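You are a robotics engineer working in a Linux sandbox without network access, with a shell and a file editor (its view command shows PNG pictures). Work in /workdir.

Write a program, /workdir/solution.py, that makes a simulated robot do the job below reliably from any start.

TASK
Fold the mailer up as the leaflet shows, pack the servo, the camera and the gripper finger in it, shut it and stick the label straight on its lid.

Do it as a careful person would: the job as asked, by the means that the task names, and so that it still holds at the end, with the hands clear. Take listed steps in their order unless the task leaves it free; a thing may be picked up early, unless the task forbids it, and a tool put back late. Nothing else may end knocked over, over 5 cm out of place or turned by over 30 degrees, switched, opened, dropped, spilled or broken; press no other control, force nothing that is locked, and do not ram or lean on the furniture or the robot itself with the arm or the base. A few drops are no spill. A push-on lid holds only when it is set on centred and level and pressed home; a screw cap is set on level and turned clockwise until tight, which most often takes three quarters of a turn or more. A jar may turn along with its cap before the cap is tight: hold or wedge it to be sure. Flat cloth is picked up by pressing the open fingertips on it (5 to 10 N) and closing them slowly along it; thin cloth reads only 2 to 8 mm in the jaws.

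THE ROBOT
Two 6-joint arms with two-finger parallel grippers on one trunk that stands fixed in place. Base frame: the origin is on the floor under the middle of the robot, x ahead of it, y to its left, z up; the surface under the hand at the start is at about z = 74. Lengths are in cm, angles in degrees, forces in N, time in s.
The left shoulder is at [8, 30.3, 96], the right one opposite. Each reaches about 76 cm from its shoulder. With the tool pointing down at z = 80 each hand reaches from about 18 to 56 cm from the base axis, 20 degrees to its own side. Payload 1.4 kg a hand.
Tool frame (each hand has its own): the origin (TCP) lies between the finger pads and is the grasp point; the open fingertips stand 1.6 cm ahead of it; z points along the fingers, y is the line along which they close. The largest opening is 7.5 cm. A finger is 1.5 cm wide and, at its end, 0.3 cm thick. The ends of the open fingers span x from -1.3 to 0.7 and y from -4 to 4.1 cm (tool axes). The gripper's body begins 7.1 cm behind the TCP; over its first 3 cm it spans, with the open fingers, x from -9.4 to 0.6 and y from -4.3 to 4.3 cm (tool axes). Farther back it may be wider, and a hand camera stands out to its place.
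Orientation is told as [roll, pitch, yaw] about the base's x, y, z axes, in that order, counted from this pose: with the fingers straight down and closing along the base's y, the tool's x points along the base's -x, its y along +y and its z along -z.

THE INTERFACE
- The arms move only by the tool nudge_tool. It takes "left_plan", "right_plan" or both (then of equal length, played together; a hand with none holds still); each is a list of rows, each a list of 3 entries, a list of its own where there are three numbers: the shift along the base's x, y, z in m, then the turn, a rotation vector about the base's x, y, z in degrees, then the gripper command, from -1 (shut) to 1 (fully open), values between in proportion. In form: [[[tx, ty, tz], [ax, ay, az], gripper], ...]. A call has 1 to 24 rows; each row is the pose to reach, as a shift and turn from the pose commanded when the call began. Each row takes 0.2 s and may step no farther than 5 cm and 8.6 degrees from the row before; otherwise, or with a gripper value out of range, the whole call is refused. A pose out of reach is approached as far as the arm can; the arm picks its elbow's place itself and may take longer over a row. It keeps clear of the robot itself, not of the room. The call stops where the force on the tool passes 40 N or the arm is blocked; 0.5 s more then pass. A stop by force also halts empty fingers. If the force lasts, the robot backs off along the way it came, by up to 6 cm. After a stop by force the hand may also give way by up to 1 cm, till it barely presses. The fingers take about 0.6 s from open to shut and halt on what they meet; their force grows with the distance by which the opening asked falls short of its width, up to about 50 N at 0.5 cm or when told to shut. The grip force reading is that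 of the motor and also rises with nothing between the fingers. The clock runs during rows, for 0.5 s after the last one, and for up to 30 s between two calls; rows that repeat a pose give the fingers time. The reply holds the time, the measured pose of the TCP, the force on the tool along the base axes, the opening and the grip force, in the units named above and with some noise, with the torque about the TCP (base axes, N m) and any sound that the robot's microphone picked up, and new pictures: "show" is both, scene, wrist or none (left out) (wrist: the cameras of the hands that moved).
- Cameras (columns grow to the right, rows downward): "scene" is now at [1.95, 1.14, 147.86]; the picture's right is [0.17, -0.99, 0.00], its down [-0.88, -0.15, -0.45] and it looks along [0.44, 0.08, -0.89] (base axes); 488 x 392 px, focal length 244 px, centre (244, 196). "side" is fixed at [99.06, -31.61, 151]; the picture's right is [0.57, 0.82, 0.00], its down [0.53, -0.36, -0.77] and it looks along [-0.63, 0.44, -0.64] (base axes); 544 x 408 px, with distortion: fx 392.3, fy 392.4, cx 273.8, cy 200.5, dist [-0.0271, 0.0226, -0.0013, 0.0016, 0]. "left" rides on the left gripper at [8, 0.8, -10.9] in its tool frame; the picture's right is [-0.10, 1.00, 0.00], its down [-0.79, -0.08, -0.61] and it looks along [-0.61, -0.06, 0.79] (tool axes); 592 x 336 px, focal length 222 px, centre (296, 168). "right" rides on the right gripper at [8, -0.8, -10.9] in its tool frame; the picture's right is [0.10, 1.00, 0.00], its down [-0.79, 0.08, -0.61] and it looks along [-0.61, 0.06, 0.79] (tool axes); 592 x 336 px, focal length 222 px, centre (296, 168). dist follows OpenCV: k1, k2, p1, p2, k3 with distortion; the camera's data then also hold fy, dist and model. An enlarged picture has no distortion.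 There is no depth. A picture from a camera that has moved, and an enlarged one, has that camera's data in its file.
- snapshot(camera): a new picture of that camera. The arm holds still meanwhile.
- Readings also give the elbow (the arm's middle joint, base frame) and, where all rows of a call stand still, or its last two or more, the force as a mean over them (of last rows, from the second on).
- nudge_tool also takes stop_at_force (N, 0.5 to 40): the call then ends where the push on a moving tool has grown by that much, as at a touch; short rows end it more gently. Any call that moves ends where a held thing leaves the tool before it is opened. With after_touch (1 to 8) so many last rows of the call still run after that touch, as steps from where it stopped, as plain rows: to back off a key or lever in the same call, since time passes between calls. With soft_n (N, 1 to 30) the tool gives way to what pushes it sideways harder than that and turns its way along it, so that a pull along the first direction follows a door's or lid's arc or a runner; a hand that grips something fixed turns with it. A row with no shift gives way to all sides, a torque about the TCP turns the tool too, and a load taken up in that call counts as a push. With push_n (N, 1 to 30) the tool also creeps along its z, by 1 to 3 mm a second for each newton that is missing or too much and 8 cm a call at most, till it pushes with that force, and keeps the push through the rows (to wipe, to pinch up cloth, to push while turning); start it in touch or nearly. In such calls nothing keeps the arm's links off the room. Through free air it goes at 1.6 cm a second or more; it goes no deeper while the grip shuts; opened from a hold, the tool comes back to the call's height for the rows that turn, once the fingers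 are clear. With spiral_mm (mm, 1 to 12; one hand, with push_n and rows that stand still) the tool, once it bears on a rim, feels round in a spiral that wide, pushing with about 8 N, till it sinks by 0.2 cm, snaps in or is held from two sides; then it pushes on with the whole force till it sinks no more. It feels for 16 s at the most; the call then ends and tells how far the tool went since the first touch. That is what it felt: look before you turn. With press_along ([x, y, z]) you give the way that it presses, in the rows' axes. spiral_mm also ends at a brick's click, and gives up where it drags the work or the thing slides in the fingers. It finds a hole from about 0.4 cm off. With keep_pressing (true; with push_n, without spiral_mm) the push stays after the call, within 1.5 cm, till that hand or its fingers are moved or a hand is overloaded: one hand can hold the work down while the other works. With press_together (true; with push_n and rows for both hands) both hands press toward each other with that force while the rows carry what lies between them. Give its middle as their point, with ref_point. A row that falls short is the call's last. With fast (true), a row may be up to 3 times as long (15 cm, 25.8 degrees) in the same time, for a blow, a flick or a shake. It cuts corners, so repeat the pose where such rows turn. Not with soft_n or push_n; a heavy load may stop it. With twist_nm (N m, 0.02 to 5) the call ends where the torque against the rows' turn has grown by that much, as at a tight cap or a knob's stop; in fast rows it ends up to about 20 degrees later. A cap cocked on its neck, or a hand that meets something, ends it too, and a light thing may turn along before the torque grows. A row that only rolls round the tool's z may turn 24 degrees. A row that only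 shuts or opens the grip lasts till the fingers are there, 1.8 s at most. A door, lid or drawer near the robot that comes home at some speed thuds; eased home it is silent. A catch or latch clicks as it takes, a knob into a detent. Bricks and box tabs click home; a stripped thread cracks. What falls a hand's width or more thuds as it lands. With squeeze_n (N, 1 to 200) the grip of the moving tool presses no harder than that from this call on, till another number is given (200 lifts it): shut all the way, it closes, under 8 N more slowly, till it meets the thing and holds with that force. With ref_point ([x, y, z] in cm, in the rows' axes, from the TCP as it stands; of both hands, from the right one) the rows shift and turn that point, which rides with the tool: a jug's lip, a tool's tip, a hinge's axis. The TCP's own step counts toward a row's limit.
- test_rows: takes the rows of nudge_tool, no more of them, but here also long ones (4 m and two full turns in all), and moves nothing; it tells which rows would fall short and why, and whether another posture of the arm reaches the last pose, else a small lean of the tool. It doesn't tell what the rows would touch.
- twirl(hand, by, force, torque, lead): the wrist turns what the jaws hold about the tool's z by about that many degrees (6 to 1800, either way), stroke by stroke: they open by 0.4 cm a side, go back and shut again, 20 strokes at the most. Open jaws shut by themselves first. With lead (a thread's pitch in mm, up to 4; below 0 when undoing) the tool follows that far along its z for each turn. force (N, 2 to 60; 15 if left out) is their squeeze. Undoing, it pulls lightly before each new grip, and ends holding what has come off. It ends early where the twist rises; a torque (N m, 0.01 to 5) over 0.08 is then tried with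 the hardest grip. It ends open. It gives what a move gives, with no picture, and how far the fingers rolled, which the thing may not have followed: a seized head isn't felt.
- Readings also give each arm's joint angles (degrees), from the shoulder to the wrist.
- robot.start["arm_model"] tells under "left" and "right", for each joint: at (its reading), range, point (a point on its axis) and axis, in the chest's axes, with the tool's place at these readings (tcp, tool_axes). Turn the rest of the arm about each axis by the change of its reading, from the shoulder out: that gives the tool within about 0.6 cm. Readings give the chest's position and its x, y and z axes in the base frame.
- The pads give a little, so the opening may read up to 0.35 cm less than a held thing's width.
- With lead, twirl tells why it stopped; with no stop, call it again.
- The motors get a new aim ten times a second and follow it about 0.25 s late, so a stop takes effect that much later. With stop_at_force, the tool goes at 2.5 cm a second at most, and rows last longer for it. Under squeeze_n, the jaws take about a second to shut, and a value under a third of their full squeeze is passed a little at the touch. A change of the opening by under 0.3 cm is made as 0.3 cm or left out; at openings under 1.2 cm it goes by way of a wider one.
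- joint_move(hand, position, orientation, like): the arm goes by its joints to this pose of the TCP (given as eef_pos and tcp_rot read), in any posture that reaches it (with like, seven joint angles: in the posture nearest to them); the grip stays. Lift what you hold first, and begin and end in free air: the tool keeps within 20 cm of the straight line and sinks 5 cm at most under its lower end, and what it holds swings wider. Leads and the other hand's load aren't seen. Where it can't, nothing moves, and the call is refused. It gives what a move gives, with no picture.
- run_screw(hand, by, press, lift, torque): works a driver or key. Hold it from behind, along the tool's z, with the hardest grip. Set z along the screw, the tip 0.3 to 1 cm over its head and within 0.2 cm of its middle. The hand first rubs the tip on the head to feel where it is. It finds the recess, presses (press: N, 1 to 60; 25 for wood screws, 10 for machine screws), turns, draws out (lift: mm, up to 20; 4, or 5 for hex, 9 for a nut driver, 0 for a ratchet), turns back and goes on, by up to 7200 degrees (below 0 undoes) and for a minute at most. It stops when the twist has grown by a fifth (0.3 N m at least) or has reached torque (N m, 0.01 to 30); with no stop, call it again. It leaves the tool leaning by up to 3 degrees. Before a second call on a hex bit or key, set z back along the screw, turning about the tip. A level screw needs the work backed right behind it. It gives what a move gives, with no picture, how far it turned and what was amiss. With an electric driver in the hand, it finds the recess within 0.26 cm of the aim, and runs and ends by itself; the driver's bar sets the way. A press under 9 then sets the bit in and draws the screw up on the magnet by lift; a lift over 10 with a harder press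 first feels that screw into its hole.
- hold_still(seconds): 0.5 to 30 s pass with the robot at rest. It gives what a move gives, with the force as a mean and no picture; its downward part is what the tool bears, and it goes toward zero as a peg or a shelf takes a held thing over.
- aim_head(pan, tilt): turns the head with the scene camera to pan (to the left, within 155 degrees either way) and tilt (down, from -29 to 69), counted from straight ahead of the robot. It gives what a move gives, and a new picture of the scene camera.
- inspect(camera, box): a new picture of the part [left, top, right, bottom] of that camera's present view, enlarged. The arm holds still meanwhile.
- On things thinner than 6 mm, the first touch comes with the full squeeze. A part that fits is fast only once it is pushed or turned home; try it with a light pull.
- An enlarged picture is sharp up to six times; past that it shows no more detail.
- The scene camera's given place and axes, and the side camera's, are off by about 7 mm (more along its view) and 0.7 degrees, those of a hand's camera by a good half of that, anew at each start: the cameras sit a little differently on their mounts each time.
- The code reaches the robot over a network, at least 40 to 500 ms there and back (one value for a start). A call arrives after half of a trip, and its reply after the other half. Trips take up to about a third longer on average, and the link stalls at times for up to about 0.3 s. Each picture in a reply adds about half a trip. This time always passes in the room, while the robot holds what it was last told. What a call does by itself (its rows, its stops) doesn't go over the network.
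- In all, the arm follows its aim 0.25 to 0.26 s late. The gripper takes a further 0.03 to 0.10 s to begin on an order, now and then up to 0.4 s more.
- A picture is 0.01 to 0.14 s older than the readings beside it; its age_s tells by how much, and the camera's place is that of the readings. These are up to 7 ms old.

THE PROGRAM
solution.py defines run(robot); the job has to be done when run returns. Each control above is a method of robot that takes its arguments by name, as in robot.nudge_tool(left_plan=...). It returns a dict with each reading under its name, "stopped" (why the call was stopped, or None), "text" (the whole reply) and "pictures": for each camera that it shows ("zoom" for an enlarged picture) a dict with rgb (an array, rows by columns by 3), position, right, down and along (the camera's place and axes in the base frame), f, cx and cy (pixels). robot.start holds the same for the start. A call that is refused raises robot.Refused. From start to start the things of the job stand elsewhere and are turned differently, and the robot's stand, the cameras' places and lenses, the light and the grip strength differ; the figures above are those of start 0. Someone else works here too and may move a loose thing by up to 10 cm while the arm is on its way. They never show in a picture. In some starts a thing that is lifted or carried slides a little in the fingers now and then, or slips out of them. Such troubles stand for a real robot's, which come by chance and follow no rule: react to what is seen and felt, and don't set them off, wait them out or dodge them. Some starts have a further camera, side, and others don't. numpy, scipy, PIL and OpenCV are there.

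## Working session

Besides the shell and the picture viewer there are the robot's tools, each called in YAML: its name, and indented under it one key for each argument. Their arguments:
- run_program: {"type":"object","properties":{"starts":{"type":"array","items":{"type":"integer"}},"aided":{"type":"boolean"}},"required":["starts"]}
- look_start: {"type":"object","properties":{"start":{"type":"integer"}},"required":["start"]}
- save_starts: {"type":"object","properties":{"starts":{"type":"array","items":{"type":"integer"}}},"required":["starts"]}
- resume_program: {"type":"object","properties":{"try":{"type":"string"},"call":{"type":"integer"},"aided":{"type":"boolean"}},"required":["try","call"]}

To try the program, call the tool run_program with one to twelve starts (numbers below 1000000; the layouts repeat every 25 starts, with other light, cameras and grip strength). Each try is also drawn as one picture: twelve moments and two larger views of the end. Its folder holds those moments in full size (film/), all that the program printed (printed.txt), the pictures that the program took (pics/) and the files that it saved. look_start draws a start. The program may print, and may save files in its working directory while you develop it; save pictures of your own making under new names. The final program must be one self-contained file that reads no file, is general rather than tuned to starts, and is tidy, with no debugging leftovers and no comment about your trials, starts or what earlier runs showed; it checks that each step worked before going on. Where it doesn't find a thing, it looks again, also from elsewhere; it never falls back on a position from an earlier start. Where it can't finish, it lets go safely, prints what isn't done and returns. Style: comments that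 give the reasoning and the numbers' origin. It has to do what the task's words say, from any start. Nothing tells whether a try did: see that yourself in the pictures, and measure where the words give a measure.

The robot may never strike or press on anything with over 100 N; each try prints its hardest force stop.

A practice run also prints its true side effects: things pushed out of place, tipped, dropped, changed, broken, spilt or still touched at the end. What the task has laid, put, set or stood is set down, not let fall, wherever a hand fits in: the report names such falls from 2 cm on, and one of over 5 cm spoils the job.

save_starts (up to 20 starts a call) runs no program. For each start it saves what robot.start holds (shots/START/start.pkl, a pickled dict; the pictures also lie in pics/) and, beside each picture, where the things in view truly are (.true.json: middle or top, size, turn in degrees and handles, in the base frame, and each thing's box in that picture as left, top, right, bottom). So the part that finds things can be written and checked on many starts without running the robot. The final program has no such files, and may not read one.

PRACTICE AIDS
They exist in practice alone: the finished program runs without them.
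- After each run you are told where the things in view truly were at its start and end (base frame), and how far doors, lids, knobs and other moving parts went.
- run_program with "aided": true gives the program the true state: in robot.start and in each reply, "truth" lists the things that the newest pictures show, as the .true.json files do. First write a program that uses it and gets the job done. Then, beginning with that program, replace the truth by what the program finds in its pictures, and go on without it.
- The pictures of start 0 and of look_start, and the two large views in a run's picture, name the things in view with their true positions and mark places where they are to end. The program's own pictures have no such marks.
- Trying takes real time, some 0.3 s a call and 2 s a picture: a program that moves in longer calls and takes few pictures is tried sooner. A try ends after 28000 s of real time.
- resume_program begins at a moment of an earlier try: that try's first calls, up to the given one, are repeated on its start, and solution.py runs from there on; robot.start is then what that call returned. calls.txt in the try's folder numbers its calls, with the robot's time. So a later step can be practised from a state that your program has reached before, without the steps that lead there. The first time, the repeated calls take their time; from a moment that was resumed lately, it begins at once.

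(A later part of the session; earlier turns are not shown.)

```bash
cd /workdir; wc -l src/*.py; cat src/p6.py
```

```text
    27 src/collect.py
    86 src/dry.py
     4 src/ed.py
    30 src/extra.py
    50 src/fake.py
   135 src/harness.py
    29 src/off.py
   132 src/p0.py
   251 src/p1.py
   458 src/p2.py
   248 src/p3.py
   254 src/p4.py
   490 src/p5.py
   315 src/p6.py
     9 src/q.py
    28 src/t1.py
    44 src/t2.py
    28 src/t3.py
    12 src/t4.py
    14 src/t5.py
    12 src/t6.py
    18 src/t7.py
  2674 total


# ---------------------------------------------------------------- packing, shutting, labelling

TRIES = 3           # for each step
LID_TOP = 6.9       # of the shut lid
# The right arm's postures, as joint angles, with its fingers level and with them pointing down.
WRIST_LEVEL, WRIST_DOWN = (10, 10, 140, -50, 12, 105), (20, 27, 99, 30, 70, -61)
LABEL_U = 2.5       # where the leaflet shows the label on the lid, its long side from front to back


def on_lid(lid, back=0, lift=0):
    """A point `back` from the lid's front crease and `lift` over it, with the lid that far down from upright."""
    return vec(0, 6.15, 6.95) + (11.94 - back) * vec(0, -sin(lid), cos(lid)) + lift * vec(0, cos(lid), sin(lid))


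def on_flap(lid, bend, radius):
    return on_lid(lid) + radius * vec(0, -sin(lid + bend), cos(lid + bend))


class Job(Folder):
    """Packs the box, shuts it and labels it."""

    label_in_hand = False

    def in_box(self, frame):
        return np.all(np.abs(apply(inv(self.M), frame[:3, 3])[:2]) < (9, 6))

    def pack(self, name):
        u = BERTHS[name][0]
        for _ in range(5):
            self.centre_box()
            self.find_spare(name, self.spares[name][:2, 3])
            if self.in_box(self.spares[name]):
                return
            way = self.packing_grip(name, self.spares[name])
            if way is None:
                self.set_aside(name, footprint(self.M, [box(-20, 20, -14, 14)]))
            elif self.take(name, way):
                break
        else:
            raise Failed(f'the {name} could not be taken')
        _, near, v = way

        def berth(side=u):
            return self.M @ flat(side, v, 0, CARD)

        # High up, the hand keeps away from the lid as far as the spare's front end allows.
        held = inv(grip_frame(name, np.eye(4), way[0]))
        front_end = v + min(apply(held, raised(outline, 0))[:, 1].min() for outline in SPARES[name]['outline'])
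        offset = max(-2.5, -5 - front_end)
        # Low over the table for as long as can be; then over the side wall and in.
        # The way there leads round the lid's wing, from which even the hand's camera is clear at u = -31.
        now = self.arms.aim['left']
        side, back, _ = apply(inv(self.M), now.T[:3, 3])
        around = [now.but(min(0, -31 - side) * self.M[:3, 0])] if back > -4 else []
        self.carry(around + [over(berth(u), near, 0, 3.5, -2) for u in (-26, -17)], swing=8)
        self.look()
        self.carry([over(berth(-16), near, 0, OVER_WALL, -2.5), over(berth(0.8 * u), near, 0, OVER_WALL, offset)])
        if self.look():
            self.carry(over(berth(0.8 * u), near, 0, OVER_WALL, offset))
        self.carry(over(berth(), near, 0, 3, 0.25 * offset), step=2.5)
        self.check_follows('left', most=1.2)
        gap = self.set_down(berth(), near)
        self.spares[name] = berth() @ held
        self.go(left=[over(berth(0.8 * u), near, gap, 9, -2.5), over(berth(-15), near, gap, 12, -4)])

    def check_packed(self):
        """All three must lie inside; one that is seen elsewhere on the table is packed again."""
        self.centre_box()
        view = self.zoom(self.M[:3, 3] + 2 * Z, 15)
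        for name in SPARES:
            score, frame = spot_spare(view, name, self.M[:2, 3] - 11, self.M[:2, 3] + 11)
            if score < LIKELY or not self.in_box(frame):
                self.pack(name)

    def wing(self, hand, bend, gap, back=0, push=0, lid=0, out=42):
        s = SIDE[hand]
        frame = self.M @ about(vec(0, 6.15, 6.95), U, lid)
        point = s * (8.72 + 4.4 * cos(bend)), 6.15 - 4.4 * sin(bend), 15.1
        return aim(frame, point, turn(Z, -s * bend) @ lean(hand, out, 0, 90), gap, tip=TCP).but(back=back, push=-push * Z)

    def bend_wings(self):
        """Both hands turn the wings in, and by them lower the lid till they enter the box."""
        self.go(**{h: self.at([SIDE[h] * 21, 2, 22], lean(h, 35, 0, 70), 3.5) for h in HANDS}, step=4.5, swing=8)
        self.approach(lambda: {h: self.wing(h, 0, 3.5, 7) for h in HANDS})
        self.both(self.wing, [(0, 3.5)])
        self.both(self.wing, [(0, 0)], hold=2)
        for hand in HANDS:
            self.check_grip(hand)
        self.both(self.wing, [(bend, 0, 0, 1) for bend in (20, 35, 55, 70, 82, 94)], step=1.5)
        self.folds.update(each('wing', 90))
        self.both(self.wing, [(94, 0, 0, 2.5, lid) for lid in (5, 10, 15, 20, 25, 30, 34, 38)], step=1.5)
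        self.folds['lid'] = 38
        self.check_follows(*HANDS)

    def backstop(self, push=0, off=0, z=4.8, u=1):
        """The left hand behind the back wall, which keeps the box from sliding away."""
        return self.at([u, 6.75 + off, z], lean('left', 54, -14, 90), 0, [0, -push, 0])

    def get_behind(self):
        if apart(self.arms.aim['left'].T, self.backstop().T)[0] > 2:
            self.go(left=[self.at([-16, 8, 12], lean('left', 38, -3, 80), 0), self.backstop(0, 2.2, 8, -3), self.backstop(0, 1.5)])
        self.go(left=self.backstop(0, 0.1), step=1)

    def bend_flap(self):
        """The right hand takes the tuck flap from the side and bends it down; the left lets go of its wing."""
        def flap(lid, bend, gap, back=0, push=(0, 0)):
            along = vec(0, -sin(lid + bend), cos(lid + bend))
            dip = np.interp(lid + bend, [38, 65, 100], [4.5, 3, 1.5])
            R = turn(Z, -1.5 * back) @ tool(vec(-cos(dip), 0, -sin(dip)), along)
            return self.at(on_flap(lid, bend, 3.6) + (8.3 + back) * U, R, gap, [0, push[0], -push[1]], TCP)

        def let_go(hand):
            self.go(**{hand: self.wing(hand, 90, 1.5, lid=38)}, hold=1)
            self.go(**{hand: self.wing(hand, 90, 1.5, 3.3, lid=38, out=34)})

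        self.go(right=self.wing('right', 91, 0, lid=38), left=self.wing('left', 93, 0, push=5, lid=38))
        let_go('right')
        self.go(right=self.at([16, -7, 15], lean('right', 25, 50, 20), 3))
        self.go(right=self.arms.by_joints('right', flap(38, 0, 3, 6), WRIST_LEVEL))
        self.go(right=flap(38, 0, 3))
        self.pinch('right', flap(38, 0, 0))
        self.go(right=flap(38, 0, 0, push=(0, 1)), left=self.wing('left', 91, 0, lid=38))
        let_go('left')
        self.go(left=self.at([-16, -7, 14], lean('left', 25, 45, 25), 3))
        self.get_behind()
        for lid, bend, push in ((40, 22, 2), (42, 50, 2), (42, 75, 2), (42, 104, 2), (40, 75, 1), (38, 52, 0)):
            self.go(right=flap(lid, bend, 0, push=(push, push / 2)), left=self.backstop(0.8 * push),
                    step=1.5, hold=1, trim=0.6)
        self.check_grip('right')
        self.go(right=flap(37, 49, 2.5), left=self.backstop(0, 0.3), hold=2)
        self.go(right=flap(37, 49, 2.5, 8))
        self.folds.update(lid=35, flap=46)

    def look_at_lid(self):
        """The lid stands edge on to the scene camera, so the right hand looks from the side.

        Tells whether the flap's tip is behind the front wall.
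        """
        self.go(right=self.arms.by_joints('right', self.at([21, -4, 19], lean('right', 14, 12, 90), 7.5), WRIST_DOWN))
        self.look()
        self.folds = likeliest_folds(self.snap('right'), self.M, self.folds, {'lid': (24, 90), 'flap': (12, 126)})
        tip = on_flap(self.folds['lid'], self.folds['flap'], 6.16)
        return tip[1] > -7 and tip[2] < 8

    def tuck_flap(self):
        """One finger on the flap and one on the lid steer the flap behind the front wall."""
        def astride(lid, bend, radius=4.3, lift=0, push=(0, 0), more=0):
            lower = on_flap(lid, bend, radius) + (0.14 + more) * vec(0, cos(lid + bend), sin(lid + bend))
            span = on_lid(lid, 2.6, 0.14 + lift + more) - lower
            gap, near = min(7.5, norm(span)), max(12, heading(span[1:]))
            return self.at(lower + vec(1, gap / 2 * cos(near), gap / 2 * sin(near)), lean('right', 12, near, 90),
                           gap, [0, push[0], -push[1]])

        for _ in range(3):
            if self.look_at_lid():
                return
            lid, bend = self.folds['lid'], self.folds['flap']
            if lid > 58:
                raise Failed('the flap lies outside the front wall')
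            self.get_behind()
            self.go(right=astride(lid, bend, lift=2).but(back=5))
            self.go(right=astride(lid, bend, lift=2).but(back=1), trim=0.6)
            for low, flap, *more in ((38, 50, 4.3, 2, (0, 0.5)), (41, 65, 4.3, 1.5, (0.5, 1.5)),
                                     (44, 80, 4.3, 0.8, (1.5, 2.5)), (46, 95, 4.3, 0.3, (2.5, 2.5)),
                                     (48, 108, 4.3, 0, (3, 2.5)), (51, 118, 4.3, 0, (2.5, 2.5)), (58, 118, 4.2, 0, (2, 3)),
                                     (64, 116, 3.9, 0, (2, 3)), (70, 112, 3.3, 0, (2, 3))):
                self.go(right=astride(max(low, lid), flap, *more), left=self.backstop(0.6 * more[2][0]),
                        step=0.7, hold=1, trim=0.6)
            self.go(right=astride(70, 112, 3.3, more=0.8), left=self.backstop(0, 0.5), hold=2)
            self.go(right=astride(70, 112, 3.3, more=1.5).but(back=5, shift=6 * Z))
            self.folds.update(lid=64, flap=108)
        raise Failed('the flap does not go behind the front wall')

    def press_lid(self):
        def finger(lid, push, lift=0):
            return self.at(on_lid(lid, 2, 0) + vec(1, 0, 0.2 + lift), lean('right', 20, 10, 90), 0, [0, 0, -push])

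        lid = self.folds['lid']
        self.get_behind()
        self.go(right=[finger(lid, 0, 6), finger(lid, 0, 1)], left=self.backstop(0, 0.5))
        self.go(right=[finger(max(lid, low), push) for low, push in ((72, 2), (80, 4), (88, 6), (90, 15))], step=0.7, hold=2)
        self.folds.update(lid=90, flap=90)
        shut = self.arms.miss('right')[2] < 0.4
        self.go(right=[finger(90, 0), finger(90, 0, 6)], left=[self.backstop(0, 1), self.backstop(0, 1.5, 10, -5)], ramp=5)
        self.go(left=self.at([-19, -4, 17], lean('left', 20, 20, 70), 2), step=4.5)
        if not (self.look_at_lid() and shut and self.folds['lid'] > 83):
            raise Failed('the lid is not shut')
        self.folds.update(lid=90, flap=90)

    def take_label(self):
        """The lower finger lifts the label's free end; then the fingers shut on it and peel it off."""
        def low(v, z, gap):
            return aim(self.label, vec(0, v, z) + gap / 2 * vec(0, cos(33), sin(33)), lean('right', 0, 33, 90), gap)

        if self.label_in_hand:
            return
        for _ in range(3):
            self.find_label()
            self.go(right=[low(-6, 11, 4), low(-6.5, 4, 4)], step=4.5, swing=8, hold=1)
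            # The hand's own camera tells where the label lies to the fingers, also in height.
            seen, share = fit_label(self.snap('right'), self.label, 0.03)
            if share > 0.4:
                break
            self.go(right=low(-6, 11, 4))
            self.park('right')
        else:
            raise Failed('the hand\'s camera does not see the label')
        self.label = seen
        self.go(right=low(-5.4, -1.2, 4))
        self.go(right=low(-5.2, -1.2, 4), trim=0.8)
        self.go(right=low(-3.6, -1.2, 4), step=0.5, trim=0.6)
        self.go(right=[low(-3.3, -0.5, 4), low(-2.85, 0, 4)], step=0.3, trim=0.6)
        self.go(right=[low(-2.8, -0.2, gap) for gap in (3.3, 2.6, 2, 1.4, 0.8, 0)], hold=2, trim=0.3)
        self.go(right=[low(v, z, 0) for v, z in ((-2.2, 1.5), (-1.3, 3), (-0.3, 4.5), (0.5, 6))], step=0.5)
        self.label_in_hand = True
        self.go(right=low(0.5, 10, 0), step=1.5)

    def stick_label(self):
        """Lays the label's far end on the lid, pins it there with the left hand, lets go and dabs it down."""
        def holding(v, z, gap=0):
            return aim(self.M @ pose([LABEL_U, 0, LID_TOP]) @ amend, vec(0, v, z) + gap / 2 * vec(0, cos(68), sin(68)),
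                       lean('right', 0, 68, 90), gap)

        def dab(v, z, push=0, u=LABEL_U):
            return self.at([u, v, LID_TOP + z], lean('left', 30, -5, 90), 0, [0, 0, -push])

        amend = np.eye(4)
        self.go(right=self.at([18, -3, 18], lean('right', 0, 45, 90), 0))
        self.look()
        self.approach(lambda: dict(right=holding(-1.8, 6), left=dab(5, 7, u=-11)))
        for _ in range(3):
            self.go(right=holding(-1.8, 4.6), trim=0.8, hold=1)
            # The label may lie askew in the fingers. It hangs by 29 degrees, its middle 2.4 from the fingertips.
            straight = self.M @ pose([LABEL_U, -1.8, LID_TOP + 4.6], turn(U, -29)) @ pose([0, 2.4, 0])
            seen, share = spot_held_label(self.zoom(straight[:3, 3], 10), straight)
            if share < 0.3:
                self.label_in_hand = False
                raise Failed('the label is not in the hand')
            u, _, yaw = place(inv(self.M) @ seen)
            if abs(u - LABEL_U) < 0.5 and abs(yaw) < 1.5:
                break
            amend = flat(0, 0, -yaw, 0) @ pose([LABEL_U - u, 0, 0]) @ amend
        for v, z in ((-1.75, 2.4), (-2.05, 1.3), (-2.15, 0.6)):
            self.go(right=holding(v, z), step=0.4, trim=0.6)
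        self.go(left=[dab(5, 7, u=-5), dab(3, 3), dab(3, 0.5)], step=2)
        self.go(left=dab(3, 0, 4), step=0.3, hold=1)
        self.label_in_hand = False
        self.go(right=holding(-2.15, 0.6, 1), hold=2)
        self.go(right=holding(-5.5, 0.9, 1), step=0.5)
        self.go(right=self.at([12, -7, 13], lean('right', 0, 50, 90), 1), step=2)
        # Wiping would drag the box along.
        last = 3
        for v in (0.5, -1.5, -3.2):
            self.go(left=[dab(last, 1), dab(v, 1), dab(v, 0, 6)], step=1, ramp=3, hold=1)
            last = v
        self.go(left=[dab(last, 0), dab(last, 5), dab(0, 9, u=-15)])
        self.park()
        frame, share = fit_label(self.zoom(apply(self.M, [0, 0, LID_TOP]), 13), self.M @ pose([LABEL_U, 0, LID_TOP]), 0.003)
        if share < 0.4:
            raise Failed('the label is not on the lid')

    def back_off(self):
        """Takes all force off, puts back a spare that is held, and draws both hands back along their fingers."""
        for hand in HANDS:
            self.arms.aim[hand] = Aim(self.arms.true(hand), self.arms.aim[hand].gap)
        with suppress(Failed):
            self.put_back()
        for hand in HANDS:
            now = self.arms.aim[hand]
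            gap = 0 if hand == 'right' and self.label_in_hand else min(7.5, self.arms.gap(hand) + 1.2)
            with suppress(Failed):
                self.go(**{hand: now.but(gap=gap)}, hold=2, options=dict(squeeze_n=200))
        for hand in HANDS:
            now = self.arms.aim[hand]
            for way in (now.but(back=5), now.but(back=5, shift=6 * Z)) if now.T[2, 3] < TABLE + 20 else ():
                with suppress(Failed):
                    self.go(**{hand: way})
        with suppress(Failed):
            self.park()

    def steps(self):
        """What is to be done, each with the moves that do it. A step that fails is begun anew."""
        return [('measuring the blank', [self.calibrate]), ('finding the things', [self.survey]),
                ('laying the blank straight', [self.lay_straight, self.calibrate_in_place, self.lay_straight]),
                ('bending the inner walls', [self.bend_inner_walls]),
                ('raising the front wall', [self.lift_front_wall, self.raise_front_wall]),
                *((f'folding the {h} front ear', [partial(self.fold_front_ear, h)]) for h in HANDS[::-1]),
                *((f'folding the {h} back ear', [partial(self.fold_back_ear, h)]) for h in HANDS),
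                ('folding the right side', [self.raise_back_wall, partial(self.fold_side, 'right'), self.change_holder]),
                ('folding the left side', [self.hold_right_wall, partial(self.fold_side, 'left'), self.slide_box]),
                *((f'packing the {name}', [partial(self.pack, name)]) for name in SPARES),
                ('checking what is packed', [self.check_packed]),
                ('bending the wings', [self.bend_wings]), ('bending the flap', [self.bend_flap]),
                ('shutting the lid', [self.tuck_flap, self.press_lid]), ('sticking the label on', [self.take_label, self.stick_label])]


def run(robot):
    job = Job(robot)
    steps = job.steps()
    for done, (what, moves) in enumerate(steps):
        for _ in range(TRIES):
            try:
                for move in moves:
                    move()
                break
            except (Failed, robot.Refused) as trouble:
                print(f'Trouble in {what}: {trouble}.')
                with suppress(robot.Refused):
                    job.back_off()
        else:
            print('Not done: ' + ', '.join(what for what, _ in steps[done:]) + '.')
            return
    print('The mailer is folded, packed, shut and labelled.')
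```

```bash
cd /workdir; cat src/p4.py
```

```text
# ---------------------------------------------------------------- handling the spares

# Where each spare is packed: its u, and the ways to hold it as (turned about, lean, v of the
# fingertips). With these leans the wide side of the fingers just passes the back wall and
# their straight side the front wall, and each spare stays 2 cm clear of the tuck flap's way.
BERTHS = {'servo': (-4.8, [(0, 22, -1.2), (180, 29, -0.1), (0, 29, -0.2), (0, 16, -2), (180, 36, 1.4)]),
          'camera': (0.6, [(about_face, n, v) for n, v in ((22, -1.2), (29, -0.2), (16, -2)) for about_face in (0, 180)]),
          'gripper finger': (5.2, [(0, 20, -1.6), (0, 15, -2), (180, 39, 2.2)])}
OVER_WALL = 11       # the walls are 7.1 high, and a spare that tips in the fingers hangs 3.5 lower
GRIP_LEVEL = 0.45    # of the fingertips over what the spare lies on


def grip_frame(name, frame, about_face):
    """A frame at the place to grip a spare, with v along its length."""
    return frame @ flat(*SPARES[name]['grips'][about_face // 180], about_face - 90, 0)


def over(frame, near, gap, z=0, v=0, push=0):
    """The left hand z above the grip at `frame`."""
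    return aim(frame, [0, v, GRIP_LEVEL + z], lean('left', 0, near), gap, [0, 0, -push])


class Carrier(Bench):
    """Takes up spares with the left hand and sets them down."""

    held = None    # the spare in the left hand: its name, where it was gripped and the hand's lean

    def grips(self, name, frame, ways, slack=0):
        """Those of the ways (turned about, lean, ...) in which the hand gets at a spare at `frame`."""
        heights = self.heights(0.5, set(self.spares) - {name}, slack=slack)
        gap = SPARES[name]['width'] + 3.2
        for way in ways:
            G = grip_frame(name, frame, way[0])
            if self.fits('left', [over(G, way[1], gap), over(G, way[1], gap, 7)], heights):
                yield way

    def packing_grip(self, name, frame):
        return next(self.grips(name, frame, BERTHS[name][1]), None)

    def take(self, name, way, wary=True):
        """Grips a spare and lifts it 3.5 cm; False if it lies elsewhere than was thought."""
        about_face, near = way[:2]
        width = SPARES[name]['width']

        def hover(z, gap=width + 3.2):
            return over(grip_frame(name, self.spares[name], about_face), near, gap, z)

        def still_there():
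            was = self.spares[name]
            score, seen = spot_spare(self.snap('left'), name, was[:2, 3] - 9, was[:2, 3] + 9)
            if score > SURE and apart(seen, was)[0] < 2:
                # The hand's own camera tells the place better, the scene camera the direction.
                self.spares[name] = flat(*place(seen)[:2], place(was)[2])
            return not wary or score > 1.5 and apart(seen, was)[0] < 2

        self.go(left=[hover(13), hover(7)], step=4.5, swing=8, hold=1)
        if still_there():
            self.go(left=hover(2.8), hold=1)
            if still_there():
                self.go(left=hover(0), step=1, trim=0.8)
                self.go(left=hover(0, 0), hold=5, trim=0.3, options=dict(squeeze_n=30))
                if 1.2 < self.arms.gap('left') < width + 1:
                    self.held = name, grip_frame(name, self.spares[name], about_face), near
                    self.carry(hover(3.5, 0), step=1.5)
                    return True
                self.go(left=hover(0), hold=2, options=dict(squeeze_n=200))
        self.go(left=hover(13))
        self.park('left')
        before = self.spares[name]
        self.find_spare(name, before[:2, 3])
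        return wary and apart(before, self.spares[name])[0] < 1 and self.take(name, way, wary=False)

    def carry(self, path, **how):
        self.go(left=path, carrying=True, **how)
        if self.arms.gap('left') < 1.2:
            raise Dropped(f'the {self.held[0]} slipped out')

    def set_down(self, G, near):
        """Lowers what is held till it bears on the ground, lets go and rises."""
        self.carry(over(G, near, 0, 1.5), step=2)
        self.carry(over(G, near, 0, 0, push=3), step=0.5, trim=0.8, hold=1)
        gap = self.arms.gap('left') + 1.1
        self.go(left=over(G, near, gap), hold=2, trim=0.01, options=dict(squeeze_n=200))
        self.held = None
        self.go(left=over(G, near, gap, 3), step=1.5)
        return gap

    def put_back(self):
        """Returns a spare that is still in the hand to where it was taken."""
        if self.held and self.arms.gap('left') > 1.2:
            _, G, near = self.held
            now = self.arms.aim['left']
            level = max(3.5, OVER_WALL * (norm(now.T[:2, 3] - self.M[:2, 3]) < 15))
            self.carry([now.but(max(0, TABLE + 2 + level - now.T[2, 3]) * Z), over(G, near, 0, level)])
            self.set_down(G, near)
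        self.held = None

    def set_aside(self, name, keep_out):
        """Moves a spare to the nearest free place outside `keep_out` where it can be taken for packing."""
        taken = (self.heights(1.5, set(self.spares) - {name}) > 0) | keep_out | footprint(self.M, OUTLINES, 2)
        others = [frame[:3, 3] for other, frame in self.spares.items() if other != name]
        # Beyond y = 22 the hand stays clear of the wings of the upright lid.
        spots = [flat(x, y, yaw) for x in np.arange(max(self.edge + 6, 29), 60, 2) for y in range(22, 62, 2)
                 for yaw in (0, 30, -30) if min(norm(vec(x, y, TABLE) - p) for p in others) > 8]
        spots = [F for F in spots if not (taken & footprint(F, SPARES[name]['outline'], 0.5)).any()]
        spots.sort(key=lambda F: apart(F, self.spares[name])[0] + 0.2 * abs(place(F)[2]) + 0.5 * abs(F[0, 3] - 42))
        ways = [(about_face, near) for near in (20, 8, -5, 33, -17, -27, 41) for about_face in (0, 180)]
        # Where a spare lies hard by the leaflet, the fingers may brush that.
        for way in itertools.chain(*(self.grips(name, self.spares[name], ways, slack) for slack in (0, 2, 4))):
            for spot in spots[:60]:
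                spot = spot @ flat(0, 0, way[0], 0)
                if any(self.grips(name, spot, [way])) and self.packing_grip(name, spot):
                    if self.take(name, way):
                        G = grip_frame(name, spot, way[0])
                        self.carry(over(G, way[1], 0, 3.5), swing=8)
                        gap = self.set_down(G, way[1])
                        self.spares[name] = spot
                        self.go(left=over(G, way[1], gap, 12), step=4.5)
                    return
        raise Failed(f'there is no way to move the {name} aside')


# ---------------------------------------------------------------- laying the blank straight

HUB = vec(0, 4.5, 0)    # the blank needs the least room when it turns about this point


class Dragger(Carrier):
    """Slides the flat blank under two pressing fingertips to where both hands can fold it."""

    work = fold_place = None

    def choose_work_place(self):
        """Straight before the robot, as far aside as the feeder and the leaflet demand.

        The finger that lifts the front wall needs 16 cm of table before the floor's middle;
        once that wall is up, 9.2 cm do. The hands reach 31 cm to each side.
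        """
        blocked = self.heights(0.5, (), mailer=False) > 0

        def best(x):
            # The farther away the blank lies, the more the left hand, which holds it, needs it on its side.
            liked = np.clip(self.M[1, 3], -2 + 0.8 * max(0, x - 40), 2 + 0.4 * max(0, x - 40))

            def cost(W):
                room = footprint(W, OUTLINES + [box(-31, 31, -2, 10), box(-27.5, 27.5, -14, 10)])
                return (room & blocked)[:, int(self.edge / ROOM.cell):].sum() + abs(W[1, 3] - liked)

            return min((flat(x, y, -90) for y in range(-4, 12)), key=cost)

        self.work, self.fold_place = best(max(40, self.edge + 16)), best(max(38.5, self.edge + 9.2))

    def route(self):
        """Frames from the blank to the work place, by the detour that passes things best."""
        blocked = self.heights(1.5, (), mailer=False) > 0
        spares = [footprint(frame, SPARES[name]['outline'], 1.5) for name, frame in self.spares.items()]
        start, end = apply(self.M, HUB), apply(self.work, HUB)
        twist = wrap(place(self.work)[2] - place(self.M)[2])
        routes = []
        for angle in (twist, twist - 360 * np.sign(twist)) if abs(twist) > 110 else (twist,):
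            for detour in itertools.product(range(-9, 10, 3), range(-15, 16, 3), [0]):
                count = int(max(abs(angle) / 5, (norm(end - start) + 2 * norm(detour)) / 2, 2))
                frames = []
                for share in np.linspace(0, 1, count + 1):
                    hub = start + share * (end - start) + np.array(detour) * min(1, 4 * share, 4 - 4 * share)
                    frames.append(flat(*hub[:2], place(self.M)[2] + share * angle) @ pose(-HUB))
                points = np.vstack([apply(F, EDGE_POINT[::2]) for F in frames[1:]])
                hubs = np.array([apply(F, HUB)[0] for F in frames])
                # The hub must stay well on the table and within the hands' reach.
                stray = np.clip(self.edge + 12 - hubs, 0, None).max() + np.clip(hubs - 54, 0, None).max()
                cost = (3 * ROOM.at(blocked, points).sum() + 12 * sum(ROOM.at(s, points).any() for s in spares)
                        + 20 * stray + 1.5 * norm(detour) + abs(angle) / 6)
                routes.append((cost, frames))
        return min(routes, key=lambda route: route[0])[1]

    def pressing(self, hand, frame, point, z=0, push=(0, 0, 0)):
        """Shut fingertips on a point of the blank, leaning toward the shoulder as the distance asks."""
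        spot = apply(frame, point)
        away = self.from_shoulder(hand, spot)
        radial = flat(*spot[:2], heading(away) - 90)
        tilt = np.clip(12 + 2.4 * (norm(away) - 46), 12, 39)
        return aim(radial, [0, 0, CARD + z], lean(hand, 0, tilt), 0, radial[:3, :3].T @ push)

    def holds(self, frames, heights):
        """Two points on the card, far apart, that the hands can follow through these frames."""
        middle = frames[len(frames) // 2]
        card = grown((~footprint(middle, OUTLINES, 0.5)).astype(np.uint8), 4) == 0
        hub = apply(middle, HUB)
        options = itertools.product((0, 4, 8), (13, 11, 9.5), (0, 20, -20, 40, -40))
        for pull, half, slant in sorted(options, key=lambda o: o[0] - 2 * o[1] + abs(o[2]) / 8):
            centre = hub + pull * unit(vec(36, 0, TABLE) - hub + 1e-3 * U)
            spots = {h: centre + SIDE[h] * half * vec(sin(slant), -cos(slant), 0) for h in HANDS}
            points = {h: apply(inv(middle), spot) for h, spot in spots.items()}
            goals = {h: [self.pressing(h, F, points[h]) for F in (frames[0], middle, frames[-1])] for h in HANDS}
            gaps = [cdist(apply(a.T, hand_points(0)), apply(b.T, hand_points(0))).min() for a, b in zip(*goals.values())]
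            if (all(ROOM.at(card, spot) for spot in spots.values()) and min(gaps) > 4
                    and all(goal.T[0, 3] > self.edge + 2 for h in HANDS for goal in goals[h])
                    and all(self.fits(h, goals[h], heights) for h in HANDS)):
                return points
        return None

    def stroke(self, route):
        """Drags the blank along the route, by up to 70 degrees."""
        heights = self.heights(1, mailer=False)
        count = max(i for i in range(len(route)) if abs(wrap(place(route[1])[2] - place(route[0])[2])) * i <= 70)
        while (points := self.holds(route[:count + 1], heights)) is None:
            count = int(count * 0.7)
            if not count:
                raise Failed('the hands find no hold on the blank')
        self.go(**{h: [self.pressing(h, self.M, points[h], z) for z in (13, 3)] for h in HANDS}, step=4.5, swing=8)
        before = self.M
        if not (self.look() and apart(before, self.M)[0] > 2):
            # 4 N on each finger grip the card; its drag on the table is about 0.6 of that.
            self.go(**{h: self.pressing(h, route[0], points[h], 0, -4 * Z) for h in HANDS}, step=0.8)
            paths = {h: [self.pressing(h, F, p, 0, 2.4 * unit(apply(F, p) - apply(last, p) + 1e-6) - 4 * Z)
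                         for last, F in zip(route, route[1:count + 1])] for h, p in points.items()}
            self.go(**paths, step=2.4, ramp=5, hold=1)
            self.M = route[count]
        self.go(**{h: [self.pressing(h, self.M, points[h], z) for z in (0.3, 11)] for h in HANDS}, step=4, ramp=5)

    def lay_straight(self):
        self.choose_work_place()
        zone = np.any([footprint(F, OUTLINES + [box(-29, 29, -2, 4)], 1.5) for F in (self.work, self.fold_place)], 0)
        for _ in range(14):
            # What is left then is made up when both hands hold the blank by its inner walls.
            there = max(np.divide(apart(self.M, self.work), (3, 8))) < 1
            route = [self.M] if there else self.route()
            swept = np.any([zone] + [footprint(F, OUTLINES, 1) for F in route], 0)
            in_way = [n for n, F in self.spares.items() if (footprint(F, SPARES[n]['outline']) & swept).any()]
            if in_way:
                self.set_aside(max(in_way, key=lambda n: self.spares[n][1, 3]), swept)
            elif there:
                return
            else:
                self.stroke(route)
                self.look()
        raise Failed('the blank does not come to the work place')

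    def calibrate_in_place(self):
        """Measures anew where the work is done; touching the blank tells the hands' height best."""
        def finger(hand, u, v, z, push=0):
            return self.at([SIDE[hand] * u, v, CARD + z], lean(hand, 8), 0, [0, 0, -push])

        touches = []
        self.approach(lambda: {h: finger(h, 21, 0, 12) for h in HANDS}, step=4.5, swing=8)
        for spot in ((21, 0), (12.5, 1), (12, -7.5)):
            self.both(finger, [(*spot, 3), (*spot, 1.3)], step=4)
            self.both(finger, [(*spot, 0), (*spot, 0, 5)], step=0.5, hold=1)
            touches += [(h, self.arms.angles(h), self.arms.read(h)) for h in HANDS]
            self.both(finger, [(*spot, 0.3), (*spot, 3)], ramp=5)
        self.both(finger, [(16, -6, 13)], step=4.5)
        self.calibrate(self.work, touches)
```

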